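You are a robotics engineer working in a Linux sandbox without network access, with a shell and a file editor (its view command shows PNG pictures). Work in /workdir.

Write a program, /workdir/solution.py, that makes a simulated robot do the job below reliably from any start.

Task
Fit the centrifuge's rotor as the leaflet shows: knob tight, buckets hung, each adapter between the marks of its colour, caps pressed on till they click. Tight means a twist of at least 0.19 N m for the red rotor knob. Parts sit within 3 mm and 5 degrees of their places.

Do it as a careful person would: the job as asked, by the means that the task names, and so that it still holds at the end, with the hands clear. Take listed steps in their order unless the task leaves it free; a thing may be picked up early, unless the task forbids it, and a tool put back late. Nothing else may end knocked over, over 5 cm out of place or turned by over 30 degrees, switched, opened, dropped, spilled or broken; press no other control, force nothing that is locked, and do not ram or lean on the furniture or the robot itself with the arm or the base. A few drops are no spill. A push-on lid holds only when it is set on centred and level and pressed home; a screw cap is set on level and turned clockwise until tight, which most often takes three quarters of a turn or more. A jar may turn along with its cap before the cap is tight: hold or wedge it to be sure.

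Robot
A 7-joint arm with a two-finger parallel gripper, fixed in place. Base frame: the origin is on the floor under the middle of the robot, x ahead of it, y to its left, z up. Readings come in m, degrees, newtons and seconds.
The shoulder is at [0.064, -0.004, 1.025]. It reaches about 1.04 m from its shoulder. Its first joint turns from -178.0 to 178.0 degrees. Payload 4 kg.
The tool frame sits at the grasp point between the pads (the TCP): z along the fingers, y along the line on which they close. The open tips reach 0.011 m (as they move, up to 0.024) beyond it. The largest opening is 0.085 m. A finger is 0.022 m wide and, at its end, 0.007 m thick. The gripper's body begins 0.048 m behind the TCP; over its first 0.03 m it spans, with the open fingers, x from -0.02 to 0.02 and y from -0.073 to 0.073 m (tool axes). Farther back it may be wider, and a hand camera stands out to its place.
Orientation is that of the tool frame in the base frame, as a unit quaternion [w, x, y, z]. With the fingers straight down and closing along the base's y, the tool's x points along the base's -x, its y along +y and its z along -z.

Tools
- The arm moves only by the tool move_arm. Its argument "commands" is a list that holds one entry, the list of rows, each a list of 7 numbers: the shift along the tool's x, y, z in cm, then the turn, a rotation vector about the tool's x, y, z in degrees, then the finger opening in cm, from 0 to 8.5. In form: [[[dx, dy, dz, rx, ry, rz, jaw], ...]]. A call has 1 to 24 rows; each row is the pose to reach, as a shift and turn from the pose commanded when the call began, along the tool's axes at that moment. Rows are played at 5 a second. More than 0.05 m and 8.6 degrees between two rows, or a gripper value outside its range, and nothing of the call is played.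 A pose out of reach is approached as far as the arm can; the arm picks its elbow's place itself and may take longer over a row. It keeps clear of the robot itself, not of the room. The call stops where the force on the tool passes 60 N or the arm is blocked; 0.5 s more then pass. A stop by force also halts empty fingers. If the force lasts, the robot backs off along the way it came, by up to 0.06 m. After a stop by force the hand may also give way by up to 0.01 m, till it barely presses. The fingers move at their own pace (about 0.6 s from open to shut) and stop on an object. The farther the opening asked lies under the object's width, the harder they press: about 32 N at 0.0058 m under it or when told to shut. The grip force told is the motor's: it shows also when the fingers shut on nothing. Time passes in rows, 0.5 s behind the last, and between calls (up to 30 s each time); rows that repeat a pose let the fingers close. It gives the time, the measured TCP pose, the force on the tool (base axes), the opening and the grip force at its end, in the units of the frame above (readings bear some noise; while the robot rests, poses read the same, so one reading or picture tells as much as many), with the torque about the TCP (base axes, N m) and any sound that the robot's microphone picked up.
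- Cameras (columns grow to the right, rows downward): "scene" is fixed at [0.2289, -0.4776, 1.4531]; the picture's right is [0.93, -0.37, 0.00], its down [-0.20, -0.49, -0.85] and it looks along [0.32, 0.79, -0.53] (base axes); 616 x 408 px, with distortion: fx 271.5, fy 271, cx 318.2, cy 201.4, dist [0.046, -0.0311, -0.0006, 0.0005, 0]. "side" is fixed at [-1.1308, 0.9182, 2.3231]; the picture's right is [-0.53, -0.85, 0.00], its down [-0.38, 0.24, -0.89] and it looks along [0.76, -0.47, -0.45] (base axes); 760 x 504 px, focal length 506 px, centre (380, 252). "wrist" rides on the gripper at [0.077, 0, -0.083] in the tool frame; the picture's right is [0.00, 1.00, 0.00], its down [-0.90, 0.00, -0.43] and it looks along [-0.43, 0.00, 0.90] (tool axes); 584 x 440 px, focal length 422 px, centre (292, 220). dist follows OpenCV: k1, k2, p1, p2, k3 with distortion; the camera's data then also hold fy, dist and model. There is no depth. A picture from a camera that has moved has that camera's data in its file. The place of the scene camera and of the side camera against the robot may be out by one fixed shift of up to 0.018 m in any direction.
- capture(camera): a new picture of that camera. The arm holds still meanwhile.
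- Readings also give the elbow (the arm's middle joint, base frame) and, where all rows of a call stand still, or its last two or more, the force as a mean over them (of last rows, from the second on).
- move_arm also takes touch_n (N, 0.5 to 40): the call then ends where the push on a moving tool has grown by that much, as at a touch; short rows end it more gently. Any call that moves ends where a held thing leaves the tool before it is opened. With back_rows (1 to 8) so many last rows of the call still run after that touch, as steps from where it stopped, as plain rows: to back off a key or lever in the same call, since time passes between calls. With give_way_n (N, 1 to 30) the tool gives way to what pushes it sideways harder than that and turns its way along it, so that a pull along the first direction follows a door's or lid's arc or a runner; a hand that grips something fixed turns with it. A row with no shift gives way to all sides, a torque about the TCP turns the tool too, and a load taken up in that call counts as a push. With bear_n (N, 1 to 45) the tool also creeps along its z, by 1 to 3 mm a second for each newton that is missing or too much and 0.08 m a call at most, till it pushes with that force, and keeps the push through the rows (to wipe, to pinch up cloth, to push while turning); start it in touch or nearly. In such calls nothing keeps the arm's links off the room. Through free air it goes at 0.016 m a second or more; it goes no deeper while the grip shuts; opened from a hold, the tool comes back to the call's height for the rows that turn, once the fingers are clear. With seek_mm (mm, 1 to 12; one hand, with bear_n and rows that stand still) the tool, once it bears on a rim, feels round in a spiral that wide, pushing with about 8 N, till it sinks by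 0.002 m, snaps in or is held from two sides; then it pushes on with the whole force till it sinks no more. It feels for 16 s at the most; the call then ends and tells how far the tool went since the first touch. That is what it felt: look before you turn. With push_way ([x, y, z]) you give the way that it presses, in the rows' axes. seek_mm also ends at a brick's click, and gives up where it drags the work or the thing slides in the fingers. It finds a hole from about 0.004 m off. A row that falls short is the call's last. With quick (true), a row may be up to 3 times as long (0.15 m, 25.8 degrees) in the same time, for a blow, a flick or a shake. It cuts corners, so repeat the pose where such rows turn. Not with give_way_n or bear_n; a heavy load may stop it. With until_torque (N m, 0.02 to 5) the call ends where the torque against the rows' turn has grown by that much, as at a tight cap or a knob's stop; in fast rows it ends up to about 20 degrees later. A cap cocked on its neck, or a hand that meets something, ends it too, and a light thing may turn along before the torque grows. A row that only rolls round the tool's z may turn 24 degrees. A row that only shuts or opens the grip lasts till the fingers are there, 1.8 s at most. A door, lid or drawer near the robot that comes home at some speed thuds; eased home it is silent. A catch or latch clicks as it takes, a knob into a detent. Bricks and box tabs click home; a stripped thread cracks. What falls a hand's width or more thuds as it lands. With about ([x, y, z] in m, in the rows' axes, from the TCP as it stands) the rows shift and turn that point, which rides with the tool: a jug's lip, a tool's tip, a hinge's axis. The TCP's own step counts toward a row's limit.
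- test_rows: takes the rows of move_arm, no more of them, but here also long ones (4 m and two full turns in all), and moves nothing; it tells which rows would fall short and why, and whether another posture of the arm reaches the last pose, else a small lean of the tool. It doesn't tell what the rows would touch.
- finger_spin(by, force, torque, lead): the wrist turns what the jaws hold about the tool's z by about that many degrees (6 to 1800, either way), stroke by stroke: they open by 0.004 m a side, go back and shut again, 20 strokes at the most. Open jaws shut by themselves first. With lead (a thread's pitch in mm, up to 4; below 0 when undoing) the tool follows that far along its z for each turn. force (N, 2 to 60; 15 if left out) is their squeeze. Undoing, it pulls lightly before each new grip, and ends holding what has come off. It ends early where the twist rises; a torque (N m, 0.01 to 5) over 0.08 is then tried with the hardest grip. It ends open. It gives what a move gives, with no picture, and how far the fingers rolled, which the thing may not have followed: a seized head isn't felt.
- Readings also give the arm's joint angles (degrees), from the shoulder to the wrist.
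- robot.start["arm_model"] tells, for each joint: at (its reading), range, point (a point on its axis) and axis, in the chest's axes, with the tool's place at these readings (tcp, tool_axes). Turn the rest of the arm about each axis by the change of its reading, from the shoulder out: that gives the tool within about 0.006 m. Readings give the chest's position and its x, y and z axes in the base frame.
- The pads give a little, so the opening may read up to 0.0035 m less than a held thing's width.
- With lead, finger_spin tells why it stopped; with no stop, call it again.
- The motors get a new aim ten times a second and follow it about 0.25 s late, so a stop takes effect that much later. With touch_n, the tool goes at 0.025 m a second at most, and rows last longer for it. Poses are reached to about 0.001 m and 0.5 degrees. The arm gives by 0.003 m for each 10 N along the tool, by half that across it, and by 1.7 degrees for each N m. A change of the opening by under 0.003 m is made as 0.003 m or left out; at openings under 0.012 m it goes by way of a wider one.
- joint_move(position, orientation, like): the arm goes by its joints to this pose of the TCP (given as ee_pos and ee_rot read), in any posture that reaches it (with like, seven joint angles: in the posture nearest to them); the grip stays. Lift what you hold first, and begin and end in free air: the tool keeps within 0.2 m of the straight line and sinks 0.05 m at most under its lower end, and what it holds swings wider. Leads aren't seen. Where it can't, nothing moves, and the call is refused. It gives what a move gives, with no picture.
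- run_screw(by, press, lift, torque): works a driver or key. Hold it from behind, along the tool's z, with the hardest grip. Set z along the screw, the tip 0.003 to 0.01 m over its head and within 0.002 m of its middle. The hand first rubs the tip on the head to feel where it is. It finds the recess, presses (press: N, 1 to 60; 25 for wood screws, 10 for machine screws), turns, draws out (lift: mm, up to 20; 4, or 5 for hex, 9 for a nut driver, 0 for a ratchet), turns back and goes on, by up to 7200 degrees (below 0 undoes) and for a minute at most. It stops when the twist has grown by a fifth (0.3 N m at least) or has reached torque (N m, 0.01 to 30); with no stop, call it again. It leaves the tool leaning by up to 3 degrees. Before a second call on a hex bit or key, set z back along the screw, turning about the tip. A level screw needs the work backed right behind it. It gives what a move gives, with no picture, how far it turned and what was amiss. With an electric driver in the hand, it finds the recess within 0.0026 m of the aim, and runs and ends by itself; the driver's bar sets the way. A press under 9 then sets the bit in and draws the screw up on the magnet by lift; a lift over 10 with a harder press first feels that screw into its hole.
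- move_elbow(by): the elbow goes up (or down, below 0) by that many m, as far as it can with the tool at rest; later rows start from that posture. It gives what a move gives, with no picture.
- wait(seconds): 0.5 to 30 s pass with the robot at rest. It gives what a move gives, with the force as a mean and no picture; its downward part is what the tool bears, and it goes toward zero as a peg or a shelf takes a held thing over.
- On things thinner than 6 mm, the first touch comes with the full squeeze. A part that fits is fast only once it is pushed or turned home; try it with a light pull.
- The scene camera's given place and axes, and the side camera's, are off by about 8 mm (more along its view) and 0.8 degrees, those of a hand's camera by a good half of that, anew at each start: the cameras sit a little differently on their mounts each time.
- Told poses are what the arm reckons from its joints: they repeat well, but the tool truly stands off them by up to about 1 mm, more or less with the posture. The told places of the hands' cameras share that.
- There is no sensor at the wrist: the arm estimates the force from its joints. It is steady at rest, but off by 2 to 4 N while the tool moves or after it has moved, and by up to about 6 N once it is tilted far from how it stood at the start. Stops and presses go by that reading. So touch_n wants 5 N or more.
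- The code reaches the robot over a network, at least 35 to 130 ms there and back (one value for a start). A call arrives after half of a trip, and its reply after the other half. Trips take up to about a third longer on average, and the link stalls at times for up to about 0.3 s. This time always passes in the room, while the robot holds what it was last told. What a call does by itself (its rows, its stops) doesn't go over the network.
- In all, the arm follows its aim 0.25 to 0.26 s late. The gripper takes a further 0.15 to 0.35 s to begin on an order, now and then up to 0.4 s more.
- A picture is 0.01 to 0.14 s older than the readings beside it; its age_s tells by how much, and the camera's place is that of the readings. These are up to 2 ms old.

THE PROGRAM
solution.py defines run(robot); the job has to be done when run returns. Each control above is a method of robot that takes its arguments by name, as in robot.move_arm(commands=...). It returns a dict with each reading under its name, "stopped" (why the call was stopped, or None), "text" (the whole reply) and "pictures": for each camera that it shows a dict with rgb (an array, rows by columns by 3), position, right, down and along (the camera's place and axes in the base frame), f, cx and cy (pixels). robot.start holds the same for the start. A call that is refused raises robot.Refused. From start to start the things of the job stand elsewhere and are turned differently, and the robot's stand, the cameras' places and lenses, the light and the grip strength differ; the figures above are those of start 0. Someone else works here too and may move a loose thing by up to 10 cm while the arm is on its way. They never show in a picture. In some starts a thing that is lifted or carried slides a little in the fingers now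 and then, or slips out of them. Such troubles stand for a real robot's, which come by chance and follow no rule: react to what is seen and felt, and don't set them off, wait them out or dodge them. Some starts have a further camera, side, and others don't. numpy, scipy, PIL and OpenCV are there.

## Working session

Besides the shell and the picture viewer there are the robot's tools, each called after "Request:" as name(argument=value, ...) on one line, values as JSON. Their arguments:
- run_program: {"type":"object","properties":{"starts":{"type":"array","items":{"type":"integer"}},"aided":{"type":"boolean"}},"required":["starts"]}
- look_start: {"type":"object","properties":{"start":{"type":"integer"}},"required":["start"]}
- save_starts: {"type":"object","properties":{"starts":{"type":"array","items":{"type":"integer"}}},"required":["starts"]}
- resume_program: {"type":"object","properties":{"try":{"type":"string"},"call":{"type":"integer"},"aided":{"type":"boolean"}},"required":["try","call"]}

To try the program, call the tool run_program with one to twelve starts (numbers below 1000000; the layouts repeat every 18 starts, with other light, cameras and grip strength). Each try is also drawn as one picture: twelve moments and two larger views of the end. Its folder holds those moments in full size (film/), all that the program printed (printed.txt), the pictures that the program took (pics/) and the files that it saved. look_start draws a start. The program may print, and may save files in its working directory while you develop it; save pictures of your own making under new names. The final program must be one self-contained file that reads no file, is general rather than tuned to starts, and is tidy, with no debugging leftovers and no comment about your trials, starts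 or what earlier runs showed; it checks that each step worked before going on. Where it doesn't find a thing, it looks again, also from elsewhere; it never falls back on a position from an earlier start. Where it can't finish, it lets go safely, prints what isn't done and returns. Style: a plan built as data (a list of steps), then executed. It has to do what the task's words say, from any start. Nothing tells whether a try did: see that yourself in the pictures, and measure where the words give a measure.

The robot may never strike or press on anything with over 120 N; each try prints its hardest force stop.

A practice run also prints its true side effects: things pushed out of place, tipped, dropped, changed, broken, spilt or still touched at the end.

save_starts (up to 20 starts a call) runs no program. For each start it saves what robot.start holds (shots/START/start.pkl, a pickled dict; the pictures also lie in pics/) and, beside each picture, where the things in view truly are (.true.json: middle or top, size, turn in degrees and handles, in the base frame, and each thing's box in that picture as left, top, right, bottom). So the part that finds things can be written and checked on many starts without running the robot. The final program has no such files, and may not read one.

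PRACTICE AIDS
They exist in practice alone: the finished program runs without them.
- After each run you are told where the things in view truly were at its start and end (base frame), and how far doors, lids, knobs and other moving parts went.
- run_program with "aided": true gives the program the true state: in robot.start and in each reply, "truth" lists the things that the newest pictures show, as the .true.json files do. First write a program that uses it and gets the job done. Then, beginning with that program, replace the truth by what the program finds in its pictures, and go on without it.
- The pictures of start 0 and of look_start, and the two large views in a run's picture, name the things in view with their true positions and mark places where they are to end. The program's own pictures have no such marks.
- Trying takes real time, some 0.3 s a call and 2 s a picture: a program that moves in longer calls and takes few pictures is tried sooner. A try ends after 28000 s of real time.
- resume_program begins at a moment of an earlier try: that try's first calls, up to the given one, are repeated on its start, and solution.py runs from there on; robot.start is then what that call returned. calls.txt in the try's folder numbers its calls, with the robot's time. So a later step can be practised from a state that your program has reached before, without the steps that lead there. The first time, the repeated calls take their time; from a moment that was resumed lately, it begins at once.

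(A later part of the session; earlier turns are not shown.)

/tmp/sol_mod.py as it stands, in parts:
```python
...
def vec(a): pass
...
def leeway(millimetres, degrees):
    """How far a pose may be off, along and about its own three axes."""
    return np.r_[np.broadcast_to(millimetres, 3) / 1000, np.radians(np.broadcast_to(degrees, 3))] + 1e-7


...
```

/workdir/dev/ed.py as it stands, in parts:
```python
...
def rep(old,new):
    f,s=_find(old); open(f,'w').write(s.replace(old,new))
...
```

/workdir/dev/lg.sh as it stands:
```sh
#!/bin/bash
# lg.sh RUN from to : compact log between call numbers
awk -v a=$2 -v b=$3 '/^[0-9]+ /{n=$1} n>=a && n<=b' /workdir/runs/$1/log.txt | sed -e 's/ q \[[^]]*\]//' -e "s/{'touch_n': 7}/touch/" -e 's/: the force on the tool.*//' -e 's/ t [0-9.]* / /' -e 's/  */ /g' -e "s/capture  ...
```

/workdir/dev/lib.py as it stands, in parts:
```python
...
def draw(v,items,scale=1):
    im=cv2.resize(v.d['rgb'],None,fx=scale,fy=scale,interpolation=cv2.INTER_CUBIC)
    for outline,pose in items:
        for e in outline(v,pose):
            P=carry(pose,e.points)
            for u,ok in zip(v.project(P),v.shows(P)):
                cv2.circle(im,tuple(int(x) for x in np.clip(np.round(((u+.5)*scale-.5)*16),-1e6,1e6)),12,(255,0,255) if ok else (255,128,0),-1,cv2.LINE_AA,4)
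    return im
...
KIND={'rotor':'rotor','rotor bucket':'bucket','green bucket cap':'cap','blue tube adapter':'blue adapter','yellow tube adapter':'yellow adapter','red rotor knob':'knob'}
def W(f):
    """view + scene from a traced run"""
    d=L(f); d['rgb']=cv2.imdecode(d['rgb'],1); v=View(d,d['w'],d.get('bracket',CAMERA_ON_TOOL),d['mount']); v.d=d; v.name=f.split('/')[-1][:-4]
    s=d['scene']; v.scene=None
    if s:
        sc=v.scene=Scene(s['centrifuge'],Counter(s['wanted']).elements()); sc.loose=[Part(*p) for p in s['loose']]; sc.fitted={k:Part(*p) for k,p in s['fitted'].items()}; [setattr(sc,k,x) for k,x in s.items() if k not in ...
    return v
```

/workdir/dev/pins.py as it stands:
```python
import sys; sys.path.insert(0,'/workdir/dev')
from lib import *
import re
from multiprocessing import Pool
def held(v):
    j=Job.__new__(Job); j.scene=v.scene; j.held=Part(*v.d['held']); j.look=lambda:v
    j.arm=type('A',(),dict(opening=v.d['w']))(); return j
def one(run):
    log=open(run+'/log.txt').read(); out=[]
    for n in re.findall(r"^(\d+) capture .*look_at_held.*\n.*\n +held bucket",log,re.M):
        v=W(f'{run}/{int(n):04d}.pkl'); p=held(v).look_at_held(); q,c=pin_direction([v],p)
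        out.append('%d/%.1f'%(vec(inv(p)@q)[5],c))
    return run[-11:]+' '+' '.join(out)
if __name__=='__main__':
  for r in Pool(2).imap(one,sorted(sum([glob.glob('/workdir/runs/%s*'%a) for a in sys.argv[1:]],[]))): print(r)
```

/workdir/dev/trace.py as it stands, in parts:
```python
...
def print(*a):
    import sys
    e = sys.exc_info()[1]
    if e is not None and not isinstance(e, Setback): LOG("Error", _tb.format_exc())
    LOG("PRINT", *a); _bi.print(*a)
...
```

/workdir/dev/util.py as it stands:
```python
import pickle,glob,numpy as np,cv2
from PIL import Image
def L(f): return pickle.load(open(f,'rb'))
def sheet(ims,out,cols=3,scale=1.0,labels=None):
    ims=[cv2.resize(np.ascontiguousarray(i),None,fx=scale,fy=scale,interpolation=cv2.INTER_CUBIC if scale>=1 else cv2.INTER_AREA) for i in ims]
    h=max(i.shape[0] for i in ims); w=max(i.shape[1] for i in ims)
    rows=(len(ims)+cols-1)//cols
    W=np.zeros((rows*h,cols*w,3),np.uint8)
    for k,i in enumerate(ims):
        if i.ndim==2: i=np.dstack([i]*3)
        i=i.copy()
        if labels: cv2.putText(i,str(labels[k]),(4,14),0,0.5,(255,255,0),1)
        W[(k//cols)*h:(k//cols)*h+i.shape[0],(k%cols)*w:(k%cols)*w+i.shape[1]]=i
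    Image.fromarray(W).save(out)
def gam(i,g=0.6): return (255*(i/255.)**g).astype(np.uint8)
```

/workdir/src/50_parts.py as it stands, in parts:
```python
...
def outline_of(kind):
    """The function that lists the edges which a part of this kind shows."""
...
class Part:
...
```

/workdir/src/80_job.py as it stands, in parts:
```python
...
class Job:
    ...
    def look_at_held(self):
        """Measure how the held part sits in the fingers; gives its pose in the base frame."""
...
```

```bash
cd /workdir && sed -n 1,260p src/80_job.py
```

```text
# ---------------------------------------------------------------- the work

# Where the camera hovers to see the bench, in the centrifuge's frame.
LOOKOUTS = ((0, 0.3), (0, -0.3), (0.12, 0.28), (0.1, -0.26), (-0.15, 0.25), (-0.15, -0.25),
            (-0.04, 0.5), (-0.06, -0.45), (-0.17, 0), (0.25, -0.33))
LEAST_TORQUE, SPIN_TORQUE, FIRM_TORQUE, THREAD_PITCH = 0.19, 0.3, 0.55, 1.25
HARDEST_PRESS = 54
PRESS_SLANT = 0.12          # under load the arm gives outwards by this share of what it gives upwards
TOLERANCE = 0.003


def looking_at(target, yaw, span, slant=0):
    """The tool pose from which the camera looks down at a point, its picture's top towards `yaw`."""
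    camera = pose_of(target) @ turn("z", yaw - 90) @ turn("x", 180 - slant) @ shift(z=-span)
    return camera @ inv(CAMERA_ON_TOOL)


class Job:
    def __init__(self, robot, kinds):
        self.robot, self.arm, self.kinematics = robot, Arm(robot), Kinematics(robot.start)
        self.bracket, self.mount = inv(self.arm.pose) @ told_pose(robot.start["pictures"]["wrist"]), np.eye(4)
        self.kinds = kinds
        self.scene = self.planner = None
        self.held = None            # the part in the fingers, with its pose in the tool frame
        self.way_out = None         # where the tool can go back to in a straight line
        self.clicked = set()
        self.in_doubt = False       # whether the bench has to be looked over again

    # ---- moving and looking

    def look(self):
        picture = self.robot.capture(camera="wrist")["pictures"]["wrist"]
        return View(picture, self.arm.opening, self.bracket, self.mount)

    def travel(self, tool):
        """Go through free air to a pose, around whatever is known to be in the way."""
        joints, self.way_out = self.kinematics.posture(tool), None
        if joints is None:
            raise NoWay("a pose is out of reach")
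        stops = [joints]
        if self.planner:
            points = hand_skin(round(self.arm.opening, 3))
            if self.arm.holding:
                points = np.vstack([points, self.held.skin])
            stops = self.planner.route(self.arm.joints, joints, points)
        if not (stops and all(self.arm.swing(self.kinematics.forward(stop)[0], stop) for stop in stops[:-1])
                and self.arm.swing(tool, joints)):
            if self.planner:
                self.planner.refused.append(tool)
            raise NoWay("there is no free way to a pose")
        self.way_out = tool

    def look_from(self, tools):
        """Pictures from those of the poses that the arm gets to."""
        for tool in tools:
            if self.planner.reaches(tool) and self.planner.room([tool], hand_skin(FULL_OPENING))[0] > ROOMY:
                with suppress(NoWay):
                    self.travel(tool)
                    self.arm.open(FULL_OPENING)
                    yield self.look()

    def above(self, ahead, left, span, yaw=0, slant=0):
        """The tool pose for looking at a point of the bench that is given in the centrifuge's frame."""
        centrifuge = self.scene.centrifuge
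        return looking_at(carry(centrifuge, (ahead, left, 0)), heading(centrifuge[:3, 0]) + yaw, span, slant)

    def lookout(self, ahead, left):
        """The steepest pose within reach for looking over the bench around a point."""
        tools = [self.above(ahead, left, 0.5, yaw, slant) for slant in (0, -12, -25) for yaw in (0, 60, -60, 100)]
        return next(filter(self.planner.reaches, tools), tools[0])

    def locate(self):
        """Find the centrifuge and, from several views of it, how the camera truly sits on the hand."""
        self.arm.open(FULL_OPENING)
        for bearing in (30, 0, 60, -30, -60):
            with suppress(NoWay):
                self.travel(looking_at(self.kinematics.shoulder + 0.5 * turn("z", bearing)[:3, 0], bearing, 1.32))
            first = self.look()
            centrifuge = find_centrifuge([first])
            if centrifuge is not None:
                break
        else:
            raise Setback("the centrifuge was not found")
        self.scene = Scene(centrifuge, self.kinds)
        self.planner = Planner(self.kinematics, self.scene)
        views = [first, *self.look_from([
            self.above(*LOOKOUTS[1], 0.5), self.above(-0.01, 0, 0.42, -80), self.above(0, 0.06, 0.33, -90, 25),
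            self.above(-0.01, 0, 0.42), self.above(0, -0.06, 0.33, 90, 25), self.above(-0.01, 0, 0.42, 80),
            self.above(*LOOKOUTS[0], 0.5)])]
        for offset in (np.zeros(3), *circle(0.015, 0, 4)[0]):
            mount, pose = fit_mount(views, spindle_outline, centrifuge @ shift(*offset))
            if len(views) > 5 and all(agreement([view], spindle_outline, pose) > 0.38 for view in views):
                self.mount, self.scene.centrifuge, self.scene.bench = mount, pose, pose[2, 3]
                return True
        self.scene = self.planner = None
        raise Setback("the views of the spindle do not agree")

    def survey(self):
        """Find the leaflet, which the arm has to keep off, and the parts."""
        scene = self.scene
        tools = [self.above(0.22, 0.35, 0.58, yaw, slant) for yaw in (20, 40, 60) for slant in (-20, -30)]
        for view in islice(self.look_from(tools), 1):
            scene.leaflet = find_leaflet(view, scene.centrifuge)
        self.look_around(closely=False)
        for part in scene.loose:
            part.sure = tilt(part.pose) < 20
        places = [part.pose[:3, 3] for part in scene.loose if part.sure]
        scene.clear_spots = [(a + b) / 2 for a, b in combinations_with_replacement(places, 2)]
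        self.in_doubt = len(places) < len(scene.loose)
        return bool(places)

    def look_around(self, closely=True):
        """Look over the bench, the near side first, from more and more places until every part is accounted for."""
        scene = self.scene
        side = np.sign(within(scene.centrifuge, self.arm.aim[:3, 3])[1])
        spots = sorted(LOOKOUTS, key=lambda spot: LOOKOUTS.index(spot) - 3 * (spot[1] * side > 0))
        for view in self.look_from(self.lookout(*spot) for spot in spots):
            scene.notice(view)
            for part in [part for part in scene.loose if closely and not part.sure]:
                self.examine(part)
            if not scene.missing():
                scene.lenience = 0.0
                return
        scene.phantoms, scene.lenience = [], 0.25 - scene.lenience

    def examine(self, part):
        """Settle from two sides whether a part is truly there, and how it lies."""
        scene, kind, bearing = self.scene, part.kind, self.kinematics.bearing(part.middle)
        along = heading(part.pose[:3, 2] + 0.01 * part.pose[:3, 0])
        spot = pose_of(np.r_[part.middle[:2], part.skin[:, 2].min()]) @ turn("z", along)
        poses = [spot @ turn("z", yaw) @ resting(kind, stance)
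                 for yaw, stance in ((0, "upright"), (0, "inverted"), (0, "lying"), (180, "lying"))]
        end_on = bearing + wrapped(along - bearing, 180)
        yaws = [end_on, end_on + 180, end_on + 40, end_on - 40, bearing, bearing + 70, bearing - 70]
        tools = [looking_at(part.middle, yaw, span, slant)
                 for span in (0.3, 0.42) for slant in (38, 20, -20, 0, -35) for yaw in yaws]
        tools = (tool for tool in tools
                 if in_sight(part.skin, (tool @ CAMERA_ON_TOOL)[:3, 3], lambda at: scene.gap(at, part)).mean() > 0.7)
        views = [scene.sight(view, part) for view in islice(self.look_from(tools), 2)]
        part.sure = True
        if views:
            fits = [settle(views, kind, settle(views, kind, pose)[0]) for pose in poses]
            LOG("   examine", kind, [(round(f[1], 2), round(evidence(views, outline_of(kind), f[0]))) for f in fits])
            if max(share for _, share in fits) < LEAST_AGREEMENT[kind] + 0.15:
                fits += propped_fits(views, part)
            part.pose, share = max(fits, key=lambda fit: evidence(views, outline_of(kind), fit[0]))
            LOG("   examined", round(share, 2), round(tilt(part.pose)))
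            if share < LEAST_AGREEMENT[kind] - 0.05:
                scene.loose.remove(part)
                scene.phantoms.append(spot[:3, 3])

    def look_at_held(self):
        """Measure how the held part sits in the fingers; gives its pose in the base frame."""
        view, kind = self.scene.sight(self.look()), self.held.kind
        pads = view.tool @ shift(z=tip_reach(self.arm.opening) - PAD_DEPTH)
        expected = inv(pads) @ view.tool @ self.held.pose
        outline, spread = outline_of(kind), leeway((4, 1, 4), (1, 4, 4 * (kind == "rotor")))
        fits = []
        for lean, slide in product((0, -10, 10, -22, 22, -35, 35, -50, 50), (0, 0.006, -0.004, 0.012)):
            guess = pads @ shift(z=slide) @ turn("y", lean) @ expected
            for reaches in ((4, 3, 2, 1.5), (12, 8, 5, 3, 2, 1.5)):
                pose, share = fit_pose([view], outline, guess, spread, pads, reaches)
                moved = pose @ inv(expected)
                surprise = 0.6 * angle(moved, pads) + 1500 * distance(moved, pads)
                fits.append((evidence([view], outline, pose) - surprise, share, pose))
            _, share, pose = max(fits, key=lambda fit: fit[0])
            if share > 0.8 - 0.004 * abs(lean):
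                break
        LOG("   share", round(share, 2))
        if share < LEAST_AGREEMENT[kind] - 0.1:
            raise Setback(f"the {kind} does not show properly in the fingers")
        self.held.pose = inv(view.tool) @ pose
        return pose

    def look_at_pins(self):
        """Measure how far the held bucket has turned about its own axis."""
        view = self.scene.sight(self.look())
        pose = view.tool @ self.held.pose
        turned, contrast = pin_direction([view], pose)
        LOG("   pins", vec(inv(pose) @ turned), contrast)
        if contrast > 0.55 and angle(turned, pose) < 28:
            self.held.pose = inv(view.tool) @ turned

    def inspect(self):
        """Measure the fitted parts from two places; gives those in view that are not where they belong."""
        fitted, amiss = self.scene.fitted, {}
        tools = [self.above(0, 0, span) @ shift(y=side) for span in (0.34, 0.38, 0.42) for side in (0.045, -0.045)]
        views = list(islice(self.look_from(tools), 2))
        if not views:
            raise NoWay("the camera cannot get over the rotor")
        for (kind, seat), part in fitted.items():
            if kind != "cap" and ("cap", seat) in fitted:
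                continue
            sights, outline = [self.scene.sight(view, part) for view in views], outline_of(kind)
            spread = leeway(8, (0, 0, 3 * (kind == "rotor")))
            guesses = [raised(part.pose, rise) for rise in (0, 0.008, -0.008)]
            pose, share = max((fit_pose(sights, outline, guess, spread) for guess in guesses),
                              key=lambda fit: fit[1] - 15 * distance(fit[0], part.pose))
            rise = pose[2, 3] - part.pose[2, 3]
            LOG("   inspect", (kind, seat), round(share, 2), vec(inv(self.scene.centrifuge) @ pose))
            if share > 0.35 and abs(rise) < TOLERANCE and distance(pose, part.pose) < 2 * TOLERANCE:
                part.pose = raised(pose, -rise)
            else:
                amiss[kind, seat] = Part(kind, pose, sure=share > LEAST_AGREEMENT[kind])
        return amiss

    # ---- taking and putting

    def come_down(self, grasp):
        """Bring the fingers down to a part, watching that it and its neighbours stay where they were."""
        arm, part = self.arm, grasp.part
        offset = grasp.tool[:3, 3] - part.middle

        def watch():
            self.scene.notice(self.look())
            grasp.tool = pose_of(part.middle + offset, grasp.tool[:3, :3])
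            if part not in self.scene.loose or self.planner.room([grasp.tool], hand_skin(grasp.opening), part)[0] < 0:
                raise Setback(f"things have moved around the {part.kind}")

        self.travel(grasp.top)
        arm.open(grasp.opening)
        watch()
        arm.line(grasp.lifted(0.04))
        watch()
        if not arm.feel(grasp.tool):
            raise Setback(f"the fingers met something on the way to the {part.kind}")
        watch()
        if distance(arm.aim, grasp.tool) > 0.002:
            arm.feel(grasp.tool)

    def take(self, grasp):
        """Grip a part and lift it."""
        arm, part = self.arm, grasp.part
        self.come_down(grasp)
        arm.shut()
        if abs(arm.opening + 0.001 - grip_width(part.kind)) > 0.004:
            arm.open(grasp.opening)
            raise Setback(f"the fingers did not close on the {part.kind}")
        self.scene.loose.remove(part)
        self.held, arm.holding = Part(part.kind, inv(grasp.tool) @ part.pose), True
        height, slide = self.planner.inward(grasp)
        for corner in (grasp.lifted(height), slide @ grasp.lifted(height), slide @ grasp.top):
            if not arm.line(corner):
                raise Setback(f"the {part.kind} does not come away freely")
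        self.look_at_held()

    def put(self, goal):
        """Carry the held part over a place and lower it by feel until a picture shows it down; gives it as seen."""
        arm, held = self.arm, self.held
        self.travel(raised(goal.pose, self.planner.hover(goal.pose)) @ inv(held.pose))
        entry, arm.heard = raised(goal.pose, goal.way_in + 0.005), ""
        self.look_at_held()
        for _ in range(5):
            if not self.planner.best_goal(held.kind, held.pose, [goal], least=0):
                raise Setback(f"the {held.kind} has shifted in the fingers")
            arm.line(entry @ inv(held.pose), 0.08)
            if norm((self.look_at_held() - entry)[:2, 3]) > 0.001:
                arm.line(entry @ inv(held.pose))
            arm.feel(raised(goal.pose, -0.006) @ inv(held.pose), 0.009 + goal.slack)
```

```bash
cd /workdir && sed -n 261,520p src/80_job.py; cat src/90_plan.py
```

```text
            miss = np.zeros(3) if "snap" in arm.heard else (self.look_at_held() - goal.pose)[:3, 3]
            if -TOLERANCE < miss[2] < goal.slack + TOLERANCE:
                return Part(held.kind, shift(*miss[:2]) @ goal.pose)
            if held.kind == "bucket":
                self.look_at_pins()
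            arm.line(raised(arm.aim, 0.004))
        raise Setback(f"the {held.kind} does not go down into its place")

    def square_rotor(self):
        """With a hung bucket still in the fingers, ease the rotor to the middle of the play that its key leaves."""
        arm, scene = self.arm, self.scene
        rotor, idle = scene.fitted["rotor", None], arm.force
        for _ in range(6):
            pose, share = fit_pose([scene.sight(self.look(), rotor)], outline_of("rotor"), rotor.pose,
                                   leeway(0, (0, 0, 3)), reaches=(12, 8, 5, 3, 2))
            LOG("   square", round(share, 2), vec(inv(scene.centrifuge) @ pose))
            if share < 0.2:
                return
            motion = pose @ inv(rotor.pose)
            for part in scene.fitted.values():
                part.pose = motion @ part.pose
            skew = wrapped(heading(pose[:3, 0]) - heading(scene.centrifuge[:3, 0]), 90)
            if abs(skew) < 0.6 or norm((arm.force - idle)[:2]) > 12:
                return
            arm.line(pose @ turn("z", -np.clip(skew, -1.5, 1.5)) @ inv(pose) @ arm.aim, 0.005)

    def let_go(self):
        self.arm.open(grip_width(self.held.kind) + RELEASE)
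        self.arm.line(raised(self.arm.aim, 0.045))
        self.way_out = None

    def put_aside(self):
        """Put the held part on a roomy spot of the bench, upright if the grip allows it."""
        part = Part(self.held.kind, self.arm.aim @ self.held.pose)
        for stance in ("upright", "lying", "inverted"):
            goal = self.planner.best_goal(part.kind, self.held.pose, self.planner.bench_places(part, stance))
            if goal:
                self.scene.loose.append(self.put(goal))
                return self.let_go()
        raise Setback(f"there is no room to put the {part.kind} down")

    def move_aside(self, grasp):
        self.take(grasp)
        self.put_aside()

    def lay_down(self):
        """Lower the held part onto the bench by feel alone."""
        part = Part(self.held.kind, self.arm.aim @ self.held.pose)
        spot = self.planner.bench_places(part, "upright")[0].pose[:3, 3]
        tool = pose_of(spot) @ turn("z", self.kinematics.bearing(spot)) @ turn("x", 180)
        self.travel(raised(tool, 0.16))
        self.arm.feel(raised(tool, tip_reach(0)))
        self.let_go()

    def drag(self, touch, slide):
        """Draw a part along the bench under the shut fingers."""
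        arm = self.arm
        self.come_down(touch)
        arm.feel(raised(touch.tool, -0.006))
        pressing = raised(arm.aim, -0.002)
        arm.line(pressing, 0.02)
        self.way_out, self.in_doubt = slide @ touch.top, True
        arm.line(slide @ pressing, 0.03)
        arm.line(raised(arm.aim, 0.01), 0.03)
        touch.part.pose = slide @ touch.part.pose

    def swing_lid(self, degrees):
        """Take the lid by its handle and ease it to this angle."""
        arm, scene = self.arm, self.scene

        def on_handle(lid):
            bar = pose_of(carry(scene.centrifuge @ lid_pose(lid), HANDLE_BAR), scene.centrifuge[:3, :3])
            return bar @ turn("y", np.interp(lid, (LID_LOW, LID_OPEN), (160, 120))) @ turn("z", 90) @ shift(z=-0.01)

        self.travel(on_handle(scene.lid) @ shift(z=-0.06))
        arm.open(0.025)
        if not arm.feel(on_handle(scene.lid)):
            raise Setback("the fingers did not get round the lid's handle")
        arm.shut()
        for lid in np.linspace(scene.lid, degrees, 6)[1:]:
            if arm.opening < 0.006 or not arm.follow([on_handle(a) for a in np.linspace(scene.lid, lid + 1, 12)]):
                break
            scene.lid = lid
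        arm.open(0.025)
        self.way_out = arm.aim @ shift(z=-0.06)
        arm.line(self.way_out)
        if scene.lid != degrees:
            raise Setback("the lid did not follow the hand")

    def free_up(self, parts):
        """Bring one of these parts, none of which can go straight to its place, into a handier pose."""
        scene, planner = self.scene, self.planner
        for part in parts:
            if grasp := planner.regrip(part):
                return self.move_aside(grasp)
        for part in parts:
            near = [other for other in scene.loose if other is not part and other.gap(part.skin).min() < 0.07]
            if near and planner.supposing(loose=[other for other in scene.loose if other not in near]).regrip(part):
                for other in sorted(near, key=lambda other: other.gap(part.middle)):
                    if grasp := planner.regrip(other):
                        return self.move_aside(grasp)
        for part in parts:
            if np.ptp(part.skin[:, 2]) < 0.06 and (drag := planner.drag(part)):
                return self.drag(*drag)
        for part in parts:
            if grasp := planner.supposing(lid=LID_LOW).regrip(part):
                self.swing_lid(LID_LOW)
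                return self.move_aside(grasp)
        raise Setback("the part cannot be got at" if parts else "the part was not found")

    # ---- the steps

    def places_for(self, kind):
        """The free places in the centrifuge for a part of this kind, in every turn that leaves it alike."""
        centrifuge, fitted = self.scene.centrifuge, self.scene.fitted
        if kind == "rotor":
            goals = [Goal(centrifuge @ shift(z=SHOULDER) @ turn("z", 90), STUD_TOP - SHOULDER)]
        elif kind == "knob":
            goals = [Goal(centrifuge @ shift(z=STUD_TOP - 0.004), 0.004)]
        else:
            goals = []
            for seat, colour in enumerate(SEAT_COLOURS):
                notches = fitted["rotor", None].pose @ turn("z", 90 * seat) @ shift(NOTCH_RADIUS)
                near_lid = 100 * within(centrifuge, notches[:3, 3])[0]
                if (kind, seat) in fitted:
                    continue
                if kind == "bucket":
                    foot = NOTCH_FLOOR + PIN_RADIUS - PIN_HEIGHT
                    goals.append(Goal(raised(notches, foot), ARM_TOP - foot, 0.001, near_lid, seat))
                    continue
                mouth = pose_of(carry(fitted["bucket", seat].pose, UP * SHAPES["bucket"].height))
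                if kind == "cap":
                    goals.append(Goal(raised(mouth, -0.005), 0.019, 0.0, near_lid, seat))
                elif SHAPES[kind].colour == colour:
                    goals.append(Goal(raised(mouth, -0.072), 0.072, 0.002, near_lid, seat))
        yaws = range(0, 360, 180 if kind in ("rotor", "bucket") else 20)
        return [replace(goal, pose=goal.pose @ turn("z", yaw)) for goal in goals for yaw in yaws]

    def fit(self, kind):
        """Put one part of this kind in its place; false if one first had to be made handier."""
        scene, planner, goals = self.scene, self.planner, self.places_for(kind)
        parts = [part for part in scene.loose if part.kind == kind]
        grasps = [planner.transfer(part, goals) for part in parts if tilt(part.pose) < 20]
        if not any(grasps):
            self.free_up(parts)
            return False
        self.take(max(filter(None, grasps), key=lambda grasp: grasp.merit - 40 * scene.edgewards(grasp.part)))
        goal = planner.best_goal(kind, self.held.pose, goals) or planner.best_goal(kind, self.held.pose, goals, least=0)
        if goal is None:
            raise Setback(f"the {kind} has shifted in the fingers")
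        self.put(goal)
        key, snapped = (kind, goal.seat), "snap" in self.arm.heard
        scene.fitted[key] = Part(kind, goal.pose)
        if kind == "bucket":
            with suppress(Setback):
                self.square_rotor()
        self.let_go()
        if stray := self.inspect().get(key):
            del scene.fitted[key]
            scene.loose += [stray] * stray.sure
            raise Setback(f"the {kind} does not sit in its place")
        scene.wanted[kind] -= 1
        if kind == "cap" and snapped:
            self.clicked.add(goal.seat)
        return True

    def tighten(self):
        """Screw the knob down, then wring it with the hardest grip and feel how hard it resists."""
        arm, knob, centrifuge = self.arm, self.scene.fitted["knob", None], self.scene.centrifuge
        tool = raised(centrifuge, knob.pose[2, 3] - self.scene.bench) @ grip_on("knob", 180, 0)
        self.travel(raised(tool, 0.04))
        arm.open(grip_width("knob") + 0.016)
        arm.feel(tool)
        for _ in range(9):
            if arm.spin(360, SPIN_TORQUE, THREAD_PITCH):
                break
        idle, twists = arm.twist, []
        arm.shut()
        while len(twists) < 3 or (len(twists) < 16 and twists[-1] - idle < FIRM_TORQUE):
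            arm.follow([arm.aim @ turn("z", 2)] * 3)
            twists.append(arm.twist)
        arm.open(grip_width("knob") + 0.016)
        torque = np.mean(sorted(twists)[-3:]) - (idle + arm.twist) / 2
        LOG("   twist", idle, twists, arm.twist, torque)
        arm.line(raised(arm.aim, 0.05))
        knob.pose = centrifuge @ shift(z=SHOULDER + SHAPES["rotor"].height)
        if self.inspect() or torque < LEAST_TORQUE + 0.08:
            raise Setback("the knob is not tight")
        print(f"The knob resists with about {torque:.2f} N m.")
        return True

    def press(self, seat):
        """Press a cap down with the shut fingers until it clicks."""
        if seat in self.clicked:
            return True
        arm, fitted = self.arm, self.scene.fitted
        top = carry(fitted["cap", seat].pose, UP * SHAPES["cap"].height)
        notches = fitted["rotor", None].pose @ turn("z", 90 * seat) @ shift(NOTCH_RADIUS)
        spot = raised(notches, top[2] - notches[2, 3] + tip_reach(0))
        tools = [spot @ turn("z", yaw) @ turn("x", 180) for yaw in range(0, 360, 15)]
        rooms = self.planner.room([raised(tool, 0.004) for tool in tools], hand_skin(0.0))
        tool = max(zip(tools, rooms), key=lambda choice: self.planner.merit(*choice))[0]
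        arm.shut()
        self.travel(raised(tool, 0.02))
        arm.heard, idle = "", arm.force
        arm.line(tool, 0.03)
        outward = turn("z", self.kinematics.bearing(top))[:3, 0]
        for depth in np.arange(0.005, 0.045, 0.002):
            steady = arm.line(shift(*(-UP - PRESS_SLANT * outward) * depth) @ tool, 0.01)
            if "snap" in arm.heard or not steady or (arm.force - idle)[2] > HARDEST_PRESS:
                break
        LOG("   press", seat, round(depth, 3), (arm.force - idle).round(1), vec(inv(tool) @ arm.pose))
        arm.line(tool, 0.03)
        arm.line(self.way_out)
        if "snap" not in arm.heard:
            self.inspect()
            raise Setback("the cap did not click")
        return True

    def check(self):
        """See that everything still sits in its place."""
        if amiss := self.inspect():
            raise Setback("out of place: " + ", ".join(kind for kind, _ in amiss))
        return True

    def withdraw(self):
        """Take the hand up and away from the work."""
        if self.scene:
            self.travel(self.lookout(-0.1, 0))
        return True

    def regroup(self):
        """Get the hand clear and empty, the lid open and, if in doubt, a fresh view of the bench."""
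        if self.way_out is not None and distance(self.arm.aim, self.way_out) > 0.001:
            self.arm.line(self.way_out)
        if self.arm.holding:
            with suppress(Setback):
                self.put_aside()
        if self.arm.holding:
            self.lay_down()
        if self.scene and self.scene.lid != LID_OPEN:
            self.swing_lid(LID_OPEN)
        if self.scene and self.in_doubt and +self.scene.wanted:
            self.look_around()
        self.in_doubt = False


# ---------------------------------------------------------------- the plan

@dataclass(frozen=True)
class Step:
    title: str
    action: callable        # a method of Job; it gives true once the step is seen to be done
    arguments: tuple = ()
    attempts: int = 3
    vital: bool = True      # whether the later steps build on it


def fitting(title, kind):
    return Step(title, Job.fit, (kind,), attempts=14)


PLAN = [
    Step("find the centrifuge", Job.locate),
    Step("find the parts", Job.survey),
    fitting("set the rotor on the spindle", "rotor"),
    fitting("set the knob on the stud", "knob"),
    Step("tighten the knob", Job.tighten),
    *[fitting(f"hang bucket {number}", "bucket") for number in (1, 2, 3, 4)],
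    *[fitting(f"put {colour} adapter {number} between the {colour} marks", f"{colour} adapter")
      for colour in ("blue", "yellow") for number in (1, 2)],
    *[fitting(f"set cap {number} on", "cap") for number in (1, 2, 3, 4)],
    *[Step(f"press cap {seat + 1} till it clicks", Job.press, (seat,), vital=False) for seat in range(4)],
    Step("check that every part sits in its place", Job.check),
]
LAST_STEP = Step("take the hand clear", Job.withdraw)


def carry_out(job, step):
    for _ in range(step.attempts):
        try:
            job.regroup()
            LOG("STEP", step.title)
            if step.action(job, *step.arguments):
                return True
        except Exception as trouble:    # whatever it was, the next attempt begins with an empty hand and a fresh look
            print(f"{step.title}: {trouble}")
            job.in_doubt = True
    return False


def run(robot):
    job = Job(robot, [step.arguments[0] for step in PLAN if step.action is Job.fit])
    undone = []
    for step in PLAN:
        if any(earlier.vital for earlier in undone) or not carry_out(job, step):
            undone.append(step)
    job.in_doubt = False
    if not carry_out(job, LAST_STEP):
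        undone.append(LAST_STEP)
    print("Not done: " + "; ".join(step.title for step in undone) if undone else "The rotor is fitted.")
```

```bash
cd /workdir && cat dev/build.sh dev/trace.py dev/held4.py dev/off.py dev/sum.sh; ls runs | tail -30
```

```text
#!/bin/bash
cd /workdir; cat src/*.py dev/trace.py "$@" > solution.py; python -m pyflakes solution.py 2>/dev/null | head; python -c "compile(open('solution.py').read(),'s','exec')"; wc -l solution.py


# ---- development tracing (not part of the final program)
import pickle as _pk, builtins as _bi, time as _time, traceback as _tb
np.set_printoptions(precision=4, suppress=True, linewidth=200)
_log = open("log.txt", "w")
def LOG(*a):
    _bi.print(*a, file=_log); _log.flush()
def print(*a):
    import sys
    e = sys.exc_info()[1]
    if e is not None and not isinstance(e, Setback): LOG("Error", _tb.format_exc())
    LOG("PRINT", *a); _bi.print(*a)
def vec(T): return np.r_[T[:3,3]*1000,np.degrees(Rotation.from_matrix(T[:3,:3]).as_rotvec())].round(1)
class _Spy:
    def __init__(s, r): s._r = r; s.start = r.start; s.Refused = r.Refused; s.n = 0; s.last = r.start
    def __getattr__(s, name):
        def call(**kw):
            s.n += 1
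            try: r = getattr(s._r, name)(**kw)
            except s.Refused as e: LOG(s.n, 'REFUSED', name, e, kw if name != 'move_arm' else ''); raise
            if name == "capture":
                d = dict(r["pictures"][kw["camera"]]); d["w"] = s.last["grip_width"]; d["truth"] = r.get("truth")
                d["rgb"] = cv2.imencode(".png", np.ascontiguousarray(d["rgb"]))[1]; d.update(_state())
                _pk.dump(d, open("%04d.pkl" % s.n, "wb")); LOG(s.n, "capture", [f.name for f in _tb.extract_stack()[-5:-2]])
            else:
                s.last = r
                LOG(s.n, name, {k: v for k, v in kw.items() if k not in ("commands", "position", "orientation", "like")} or "", "t", r["t"], r["ee_pos"], "F", r["force"], "M", r["moment"][2], "w", r["grip_width"], "q", [round(x) for x in r["joint angles"]], r.get("heard") or "", (r["stopped"] or "")[:60])
            return r
        return call
_job = [None]
def _state():
    j = _job[0]; sc = j.scene; P = lambda p: p and (p.kind, p.pose, bool(p.sure))
    return dict(mount=j.mount, bracket=j.bracket, aim=j.arm.aim, holding=j.arm.holding, jaw=j.arm.jaw, q=j.arm.joints, held=P(j.held), clicked=set(j.clicked), step=_step[0],
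                scene=sc and dict(centrifuge=sc.centrifuge, wanted=dict(sc.wanted), loose=[P(p) for p in sc.loose], fitted={k: P(p) for k, p in sc.fitted.items()}, clear_spots=sc.clear_spots, lid=sc.lid, leaflet=sc.leaflet, phantoms=list(sc.phantoms)))
_init = Job.__init__
def _init2(self, robot, kinds): _init(self, robot, kinds); _job[0] = self
Job.__init__ = _init2
_step = [None]; _LOG = LOG
def LOG(*a):
    if a[0] == "STEP": _step[0] = a[1]
    _LOG(*a)
def _wrap(cls, name, after):
    f = getattr(cls, name)
    def g(self, *a, **k):
        r = f(self, *a, **k); after(self, r, *a); return r
    g.__name__ = name
    setattr(cls, name, g)
_wrap(Job, "look_at_held", lambda j, r, *a: LOG("   held", j.held.kind, "in cf", vec(inv(j.scene.centrifuge) @ r), "in hand", (j.held.middle * 1000).round(1), np.degrees(j.held.pose[:2, 2]).round(1)))
_wrap(Scene, "notice", lambda s, r, *a: LOG("   loose", " ".join("%s(%d,%d%s)" % (p.kind[:3], *(within(s.centrifuge, p.middle)[:2] * 1000), "" if tilt(p.pose) < 3 else " t%d" % tilt(p.pose)) for p in s.loose), "missing", dict(s.missing())))
_wrap(Planner, "transfer", lambda p, g, part, *a: LOG("   grasp", part.kind, (within(p.scene.centrifuge, part.middle) * 1000).round(), g and "merit %.1f lean %.0f twist %.0f open %.3f away %s" % (g.merit, 180 - tilt(g.tool), p.twist(g.tool), g.opening, (g.top - g.tool)[:3, 3].round(2))))
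_run = run
def run(robot):
    t = _time.process_time(); spy = _Spy(robot)
    try: _run(spy)
    except Exception: LOG(_tb.format_exc()); raise
    finally: _bi.print("calls", spy.n, "cpu", round(_time.process_time() - t))
"""regression of the in-hand measurement against the truth"""
import sys; sys.path.insert(0,'/workdir/dev')
from pins import *
def one(run):
    log=open(run+'/log.txt').read(); out=[]; prev=None
    for n,who in re.findall(r"^(\d+) capture \['(\w+)'.*look_at_held",log,re.M):
        v=W(f'{run}/{int(n):04d}.pkl'); j=held(v)
        if who=='take': prev=j.held.pose
        j.held.pose=prev
        try: p=j.look_at_held()
        except Setback: out.append((run[-11:],n,j.held.kind,99,0)); continue
        a=angle(prev,j.held.pose); prev=j.held.pose
        tr=[np.array(t['centre']) for t in v.d['truth'] or [] if KIND.get(t['name'])==j.held.kind]
        out.append((run[-11:],n,j.held.kind,min([1000*norm(t-Part(j.held.kind,p).middle) for t in tr],default=0),a))
    return out
if __name__=='__main__':
    r=sum(Pool(2).map(one,sorted(sum([glob.glob('/workdir/runs/%s*'%a) for a in sys.argv[1:]],[])),1),[])
    for k in SHAPES: print(k,np.percentile([x[3] for x in r if x[2]==k],[50,90,99]).round(1),end='; ')
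    print('\nbad',' '.join('%s/%s %s %.0f'%(x[0][-2:],x[1],x[2][:3],x[3]) for x in r if x[3]>4.5))
    print('slides',' '.join('%s/%s %s %.0fdeg %.0f'%(x[0][-2:],x[1],x[2][:3],x[4],x[3]) for x in r if x[4]>5 and x[3]<4.5))
import glob,re,sys,numpy as np
for a in sys.argv[1:]:
  for run in sorted(glob.glob(f'/workdir/runs/{a}*')):
    last={}
    for k,s,v in re.findall(r"inspect \('(cap|rotor)', (\w+)\) \S+ \[([^]]*)\]",open(run+'/log.txt').read()): last[s]=np.array(v.split(),float)
    if len(last)<5: continue
    r=last.pop('None')
    print(run.split('start')[1]+':%.1f/%.1f'%((r[5]+45)%90-45,max(np.linalg.norm(p[:2]-62*np.round(p[:2]/62)) for p in last.values())),end='  ')
#!/bin/bash
# sum.sh RUNPREFIX : setbacks with call numbers
for d in /workdir/runs/$1*; do echo "== ${d##*/}"; awk '/^[0-9]+ /{n=$1} /leaflet|PRINT|  examine|REFUSED|Error/{print n, $0}' $d/log.txt | grep -v "rotor is fitted\|resists" | sed 's/np.float64//g' | cut -c1-${2:-150}; done
023_start47
023_start48
023_start49
023_start50
023_start51
023_start52
024_start53
024_start54
024_start55
024_start56
024_start57
024_start58
024_start59
024_start60
024_start61
024_start62
024_start63
024_start64
026_start65
026_start66
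026_start67
026_start68
026_start69
026_start70
026_start71
026_start72
026_start73
026_start74
026_start75
026_start76
```

```bash
cd /workdir && cat dev/pins.py | head -40; cat dev/lib.py; export OMP_NUM_THREADS=1; time python dev/held4.py 022_start37
```

```text
import sys; sys.path.insert(0,'/workdir/dev')
from lib import *
import re
from multiprocessing import Pool
def held(v):
    j=Job.__new__(Job); j.scene=v.scene; j.held=Part(*v.d['held']); j.look=lambda:v
    j.arm=type('A',(),dict(opening=v.d['w']))(); return j
def one(run):
    log=open(run+'/log.txt').read(); out=[]
    for n in re.findall(r"^(\d+) capture .*look_at_held.*\n.*\n +held bucket",log,re.M):
        v=W(f'{run}/{int(n):04d}.pkl'); p=held(v).look_at_held(); q,c=pin_direction([v],p)
        out.append('%d/%.1f'%(vec(inv(p)@q)[5],c))
    return run[-11:]+' '+' '.join(out)
if __name__=='__main__':
  for r in Pool(2).imap(one,sorted(sum([glob.glob('/workdir/runs/%s*'%a) for a in sys.argv[1:]],[]))): print(r)
import glob,sys
sys.path.insert(0,'/workdir/dev')
from util import *
SRC='def LOG(*a): pass\ndef vec(a): pass\n'+''.join(open(f).read() for f in sorted(glob.glob('/workdir/src/*.py')))
open('/tmp/sol_mod.py','w').write(SRC)
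sys.path.insert(0,'/tmp'); sys.dont_write_bytecode=True
import sol_mod
from sol_mod import *
np.set_printoptions(precision=4,suppress=True,linewidth=170)
def V(f,mount=np.eye(4)):
    d=L(f); v=View(d,d['w'],CAMERA_ON_TOOL,mount); v.d=d; v.name=f.split('/')[-1]; return v
def draw(v,items,scale=1):
    im=cv2.resize(v.d['rgb'],None,fx=scale,fy=scale,interpolation=cv2.INTER_CUBIC)
    for outline,pose in items:
        for e in outline(v,pose):
            P=carry(pose,e.points)
            for u,ok in zip(v.project(P),v.shows(P)):
                cv2.circle(im,tuple(int(x) for x in np.clip(np.round(((u+.5)*scale-.5)*16),-1e6,1e6)),12,(255,0,255) if ok else (255,128,0),-1,cv2.LINE_AA,4)
    return im
def vec(T): return np.r_[T[:3,3]*1000,np.degrees(Rotation.from_matrix(T[:3,:3]).as_rotvec())].round(2)
KIND={'rotor':'rotor','rotor bucket':'bucket','green bucket cap':'cap','blue tube adapter':'blue adapter','yellow tube adapter':'yellow adapter','red rotor knob':'knob'}
def W(f):
    """view + scene from a traced run"""
    d=L(f); d['rgb']=cv2.imdecode(d['rgb'],1); v=View(d,d['w'],d.get('bracket',CAMERA_ON_TOOL),d['mount']); v.d=d; v.name=f.split('/')[-1][:-4]
    s=d['scene']; v.scene=None
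    if s:
        sc=v.scene=Scene(s['centrifuge'],Counter(s['wanted']).elements()); sc.loose=[Part(*p) for p in s['loose']]; sc.fitted={k:Part(*p) for k,p in s['fitted'].items()}; [setattr(sc,k,x) for k,x in s.items() if k not in('centrifuge','wanted','loose','fitted')]
    return v
rotor [1.  1.3 1.4]; knob [1.  1.4 1.4]; bucket [ 2.8  6.3 99. ]; blue adapter [1.1 2.2 2.9]; yellow adapter [1.4 2.3 2.3]; cap [0.7 1.2 1.2]; 
bad 37/244 buc 99 37/249 buc 99 37/251 buc 6 37/255 buc 12 37/313 buc 5 37/406 buc 5 37/408 buc 5
slides 37/310 buc 5deg 4
real	0m32.289s
user	0m31.916s
sys	0m0.129s
```

```bash
cd /workdir && export OMP_NUM_THREADS=1; cat > dev/h5.py <<'E'
import sys; sys.path.insert(0,'/workdir/dev')
from pins import *
ims=[]
for n in (244,249,251,255):
    v=W(f'runs/022_start37/{n:04d}.pkl'); j=held(v)
    p0=v.tool@j.held.pose
    try: p=j.look_at_held()
    except Setback: p=p0; print('lost')
    print(n,vec(j.held.pose),v.d['w'],[(t['name'],t['centre']) for t in v.d['truth'] if 'bucket'==KIND.get(t['name'])], Part('bucket',p).middle, Part('bucket',p0).middle)
    ims.append(draw(v,[(bucket_outline,p)],1.3))
sheet(ims,2,'v/a.png') if False else cv2.imwrite('v/a.png',np.vstack([np.hstack(ims[:2]),np.hstack(ims[2:])])[...,::-1])
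E
python dev/h5.py; dev/lg.sh 022_start37 236 262 | cut -c1-200
```

```text
lost
244 [ -57.12   -0.09  -35.36  -76.05   -0.2  -163.09] 0.0491 [('rotor bucket', [0.486, 0.297, 0.828]), ('rotor bucket', [0.6, 0.099, 0.764]), ('rotor bucket', [0.402, 0.388, 0.828]), ('rotor bucket', [0.609, 0.213, 0.935])] [0.6116 0.2116 0.9356] [0.6116 0.2116 0.9356]
lost
249 [-47.77  -0.2  -50.05  62.99   0.85 168.51] 0.0491 [('rotor bucket', [0.486, 0.297, 0.828]), ('rotor bucket', [0.6, 0.099, 0.764]), ('rotor bucket', [0.402, 0.388, 0.828]), ('rotor bucket', [0.162, 0.529, 0.902])] [0.1576 0.5237 0.9135] [0.1576 0.5237 0.9135]
251 [-39.95  -3.32 -54.76  51.49   3.04 171.74] 0.0491 [('rotor bucket', [0.486, 0.297, 0.828]), ('rotor bucket', [0.6, 0.099, 0.764]), ('rotor bucket', [0.402, 0.388, 0.828]), ('rotor bucket', [0.163, 0.529, 0.764])] [0.1598 0.5262 0.7725] [0.157  0.5241 0.7742]
255 [-24.59  -3.82 -58.41  37.66   3.3  175.18] 0.0491 [('rotor bucket', [0.486, 0.297, 0.828]), ('rotor bucket', [0.6, 0.099, 0.764]), ('rotor bucket', [0.402, 0.388, 0.828]), ('rotor bucket', [0.16, 0.527, 0.766])] [0.1586 0.5247 0.7794] [0.158  0.5242 0.7779]
236 move_arm [0.6133, 0.2395, 0.8139] F [-2.0, -2.9, -0.9] M -0.35 w 0.0663 
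237 cap
 loose cap(184,-170) buc(34,-210 t87) cap(65,-291) cap(-84,-409) buc(-51,-284 t87) cap(116,-423) blu(-23,412) blu(77,211) yel(67,399) yel(140,226) missing {}
238 move_arm touch [0.6139, 0.2393, 0.7741] F [-1.1, -1.7, 0.3] M -0.23 w 0.0663 
239 cap
 loose cap(184,-170) buc(34,-210 t87) cap(65,-291) cap(-84,-409) buc(-51,-284 t87) cap(116,-423) blu(-23,412) blu(77,211) yel(67,399) yel(140,226) missing {}
240 move_arm [0.6137, 0.2394, 0.7744] F [-1.2, -1.1, -0.1] M -0.28 w 0.0491 
241 move_arm [0.6132, 0.2397, 0.7805] F [-1.2, -2.3, -1.6] M -0.2 w 0.0491 
242 move_arm [0.6134, 0.2396, 0.7807] F [-0.9, -2.3, -1.7] M -0.18 w 0.0491 
243 move_arm [0.6129, 0.2396, 0.9465] F [-1.8, -1.1, -2.6] M -0.36 w 0.0491 
244 cap
 share 0.45
 held bucket in cf [ 4.4 -237.8 211.4 -36.2 91.4 31.9] in hand [-22.8 0.1 -21.4] [37.6 0.5]
245 joint_move [0.5233, 0.2568, 1.0051] F [-0.2, -0.4, -1.6] M -0.09 w 0.0491 
246 joint_move [0.3551, 0.3311, 0.9337] F [0.7, -0.7, -0.9] M -0.05 w 0.0491 
247 joint_move [0.2339, 0.4609, 0.9848] F [1.3, -0.8, -2.1] M -0.1 w 0.0491 
248 joint_move [0.1864, 0.535, 0.9177] F [-0.4, -0.8, -1.7] M -0.15 w 0.0491 
249 cap
 share 0.41
 held bucket in cf [-122.2 345.2 180.1 18. 89.4 -18.9] in hand [-19.6 -1.2 -26.8] [35.2 1.1]
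250 move_arm [0.1889, 0.5348, 0.7746] F [0.2, -0.2, 1.1] M -0.14 w 0.0491 
251 cap
 share 0.6
 held bucket in cf [-112.9 341.5 45.9 19.8 97.5 -17.5] in hand [-10.6 -2.3 -23.8] [25.8 1.7]
252 move_arm [0.1835, 0.532, 0.7777] F [-0.5, -2.4, 6.0] M -0.1 w 0.0491 
253 move_arm touch [0.1831, 0.5322, 0.7777] F [-0.1, -1.1, -1.4] M -0.2 w 0.0491 stopped in row 3
254 move_arm touch [0.1832, 0.5316, 0.7777] F [-0.9, -2.8, -0.8] M -0.03 w 0.0491 stopped in row 2
255 cap
 share 0.64
 held bucket in cf [-125.3 346.3 39. 18.1 87.4 -18.5] in hand [-11.5 -3.4 -30. ] [25. 2.4]
256 move_arm [0.182, 0.532, 0.7811] F [-0.2, -2.1, -3.5] M 0.03 w 0.0491 
PRINT hang bucket 3: the bucket has shifted in the fingers
257 move_arm [0.1843, 0.5352, 0.918] F [-0.4, -1.3, -1.7] M -0.13 w 0.0491 
258 joint_move [0.2332, 0.4735, 0.8996] F [0.1, -0.8, -0.8] M 0.04 w 0.0491 
259 move_arm touch [0.2329, 0.4734, 0.7828] F [-0.6, 0.9, 0.1] M -0.03 w 0.0491 
260 move_arm touch [0.2327, 0.4732, 0.7674] F [-1.1, -0.9, -0.2] M 0.06 w 0.0491 stopped in row 4
261 move_arm touch [0.2328, 0.4734, 0.7673] F [-0.1, -0.9, 0.7] M -0.01 w 0.0491 stopped in row 1
262 move_arm [0.2328, 0.4734, 0.7673] F [0.0, -0.4, 0.4] M -0.01 w 0.0581 
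```

View /workdir/v/a.png

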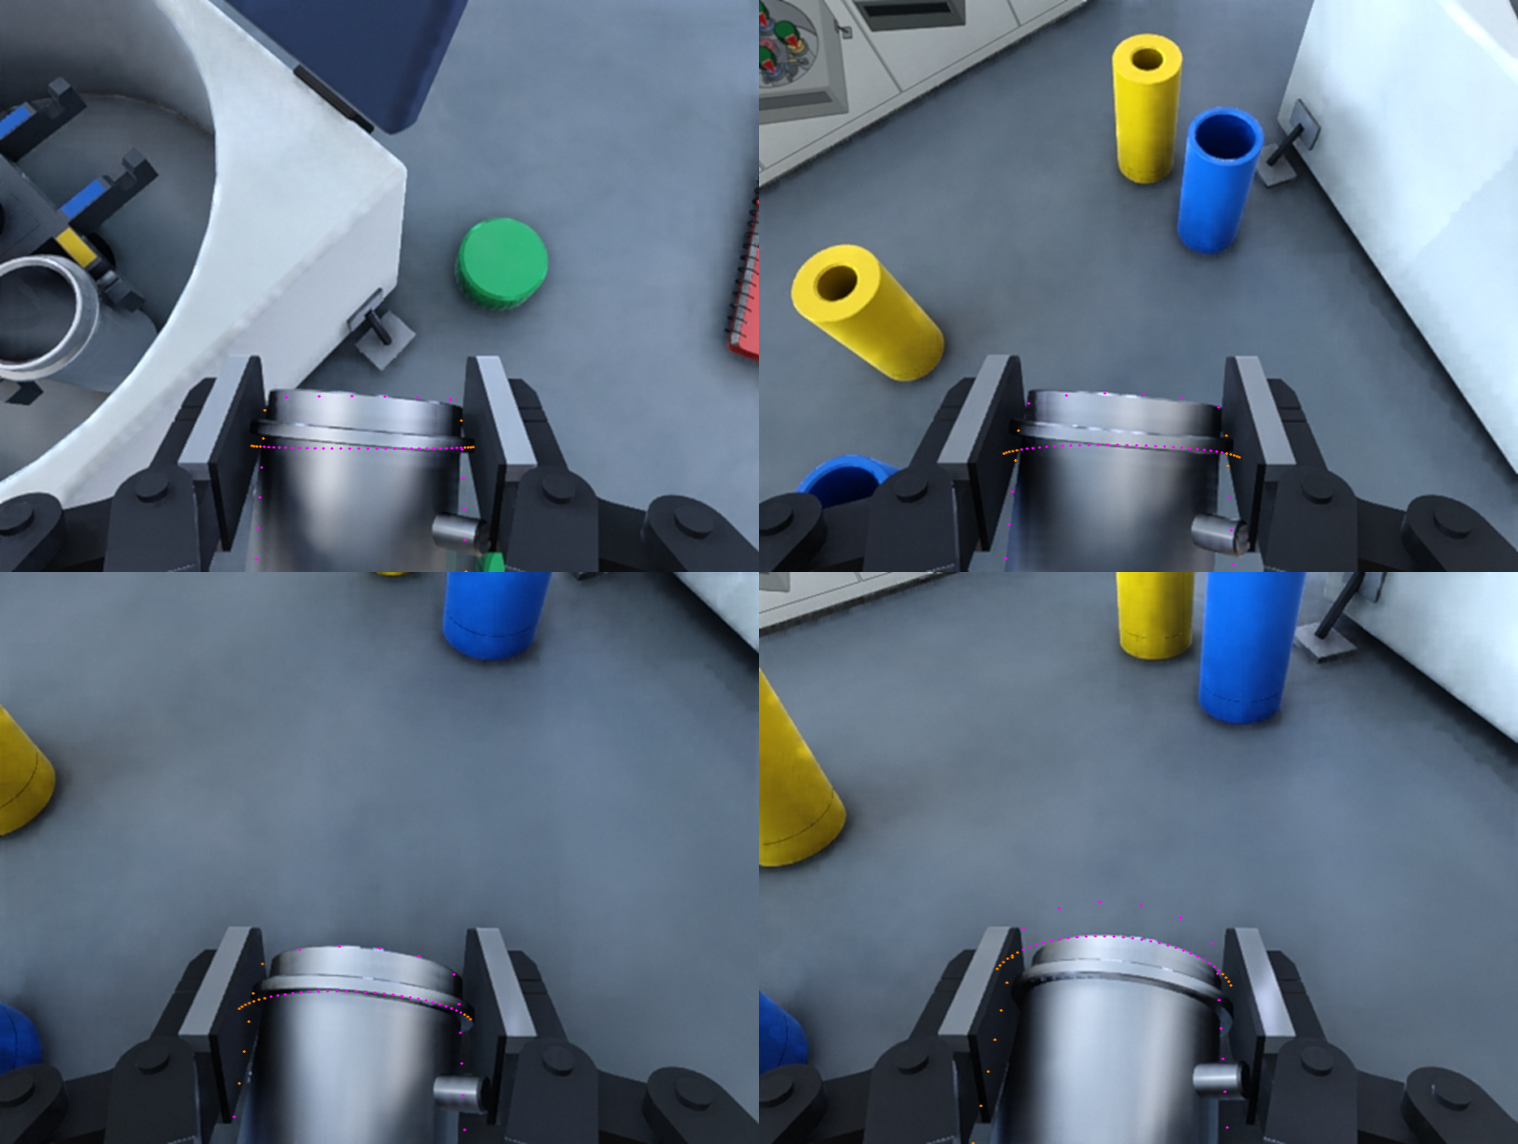

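```bash
cd /workdir && export OMP_NUM_THREADS=1; cat dev/ed.py; cp -r src dev/src_v4; python - <<'E'
import sys; sys.path.insert(0,'dev')
from ed import *
rep('''        outline, spread = outline_of(kind), leeway((4, 1, 4), (1, 4, 4 * (kind == "rotor")))
''','''        can_turn = kind == "rotor" or (kind == "bucket" and expected[2, 2] > -0.5)
        outline, spread = outline_of(kind), leeway((4, 1, 4), (1, 4, 4 * can_turn))
''')
E
python dev/h5.py | cut -c1-80; python dev/held4.py 022_start37
```

```text
import glob
def _find(old):
    fs=[f for f in sorted(glob.glob('/workdir/src/*.py')) if old in open(f).read()]
    assert len(fs)==1 and open(fs[0]).read().count(old)==1,(fs,old)
    return fs[0],open(fs[0]).read()
def rep(old,new):
    f,s=_find(old); open(f,'w').write(s.replace(old,new))
def span(a,b,new):
    f,s=_find(a); i=s.index(a); j=s.index(b,i+1) if b else len(s); open(f,'w').write(s[:i]+new+s[j:])
244 [ -56.21   -5.47  -35.55  -72.42   -4.26 -159.17] 0.0491 [('rotor bucket', [
249 [ -56.51   -5.69  -35.26  -72.96   -4.85 -159.22] 0.0491 [('rotor bucket', [
251 [ -42.26   -6.59  -50.59  -56.53   -5.16 -166.43] 0.0491 [('rotor bucket', [
255 [ -30.03   -5.46  -61.89  -42.25   -4.35 -173.59] 0.0491 [('rotor bucket', [
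rotor [1.  1.3 1.4]; knob [1.  1.4 1.4]; bucket [1.6 3.2 4. ]; blue adapter [1.1 2.2 2.9]; yellow adapter [1.4 2.3 2.3]; cap [0.7 1.2 1.2]; 
bad 
slides 37/244 buc 6deg 1 37/251 buc 11deg 1 37/255 buc 5deg 1 37/308 buc 6deg 1 37/406 buc 6deg 4
```

```bash
cd /workdir && export OMP_NUM_THREADS=1; dev/build.sh; timeout 560 python dev/held4.py 022 023
```

```text
1865 solution.py
rotor [0.9 1.3 1.5]; knob [1.5 2.2 3.3]; bucket [1.3 2.3 3.5]; blue adapter [0.9 1.6 2.5]; yellow adapter [0.9 1.8 2.5]; cap [0.8 1.3 1.9]; 
bad 
slides 37/244 buc 6deg 1 37/251 buc 11deg 1 37/255 buc 5deg 1 37/308 buc 6deg 1 37/406 buc 6deg 4 45/258 buc 6deg 3 45/261 buc 6deg 2 51/241 buc 7deg 1
```

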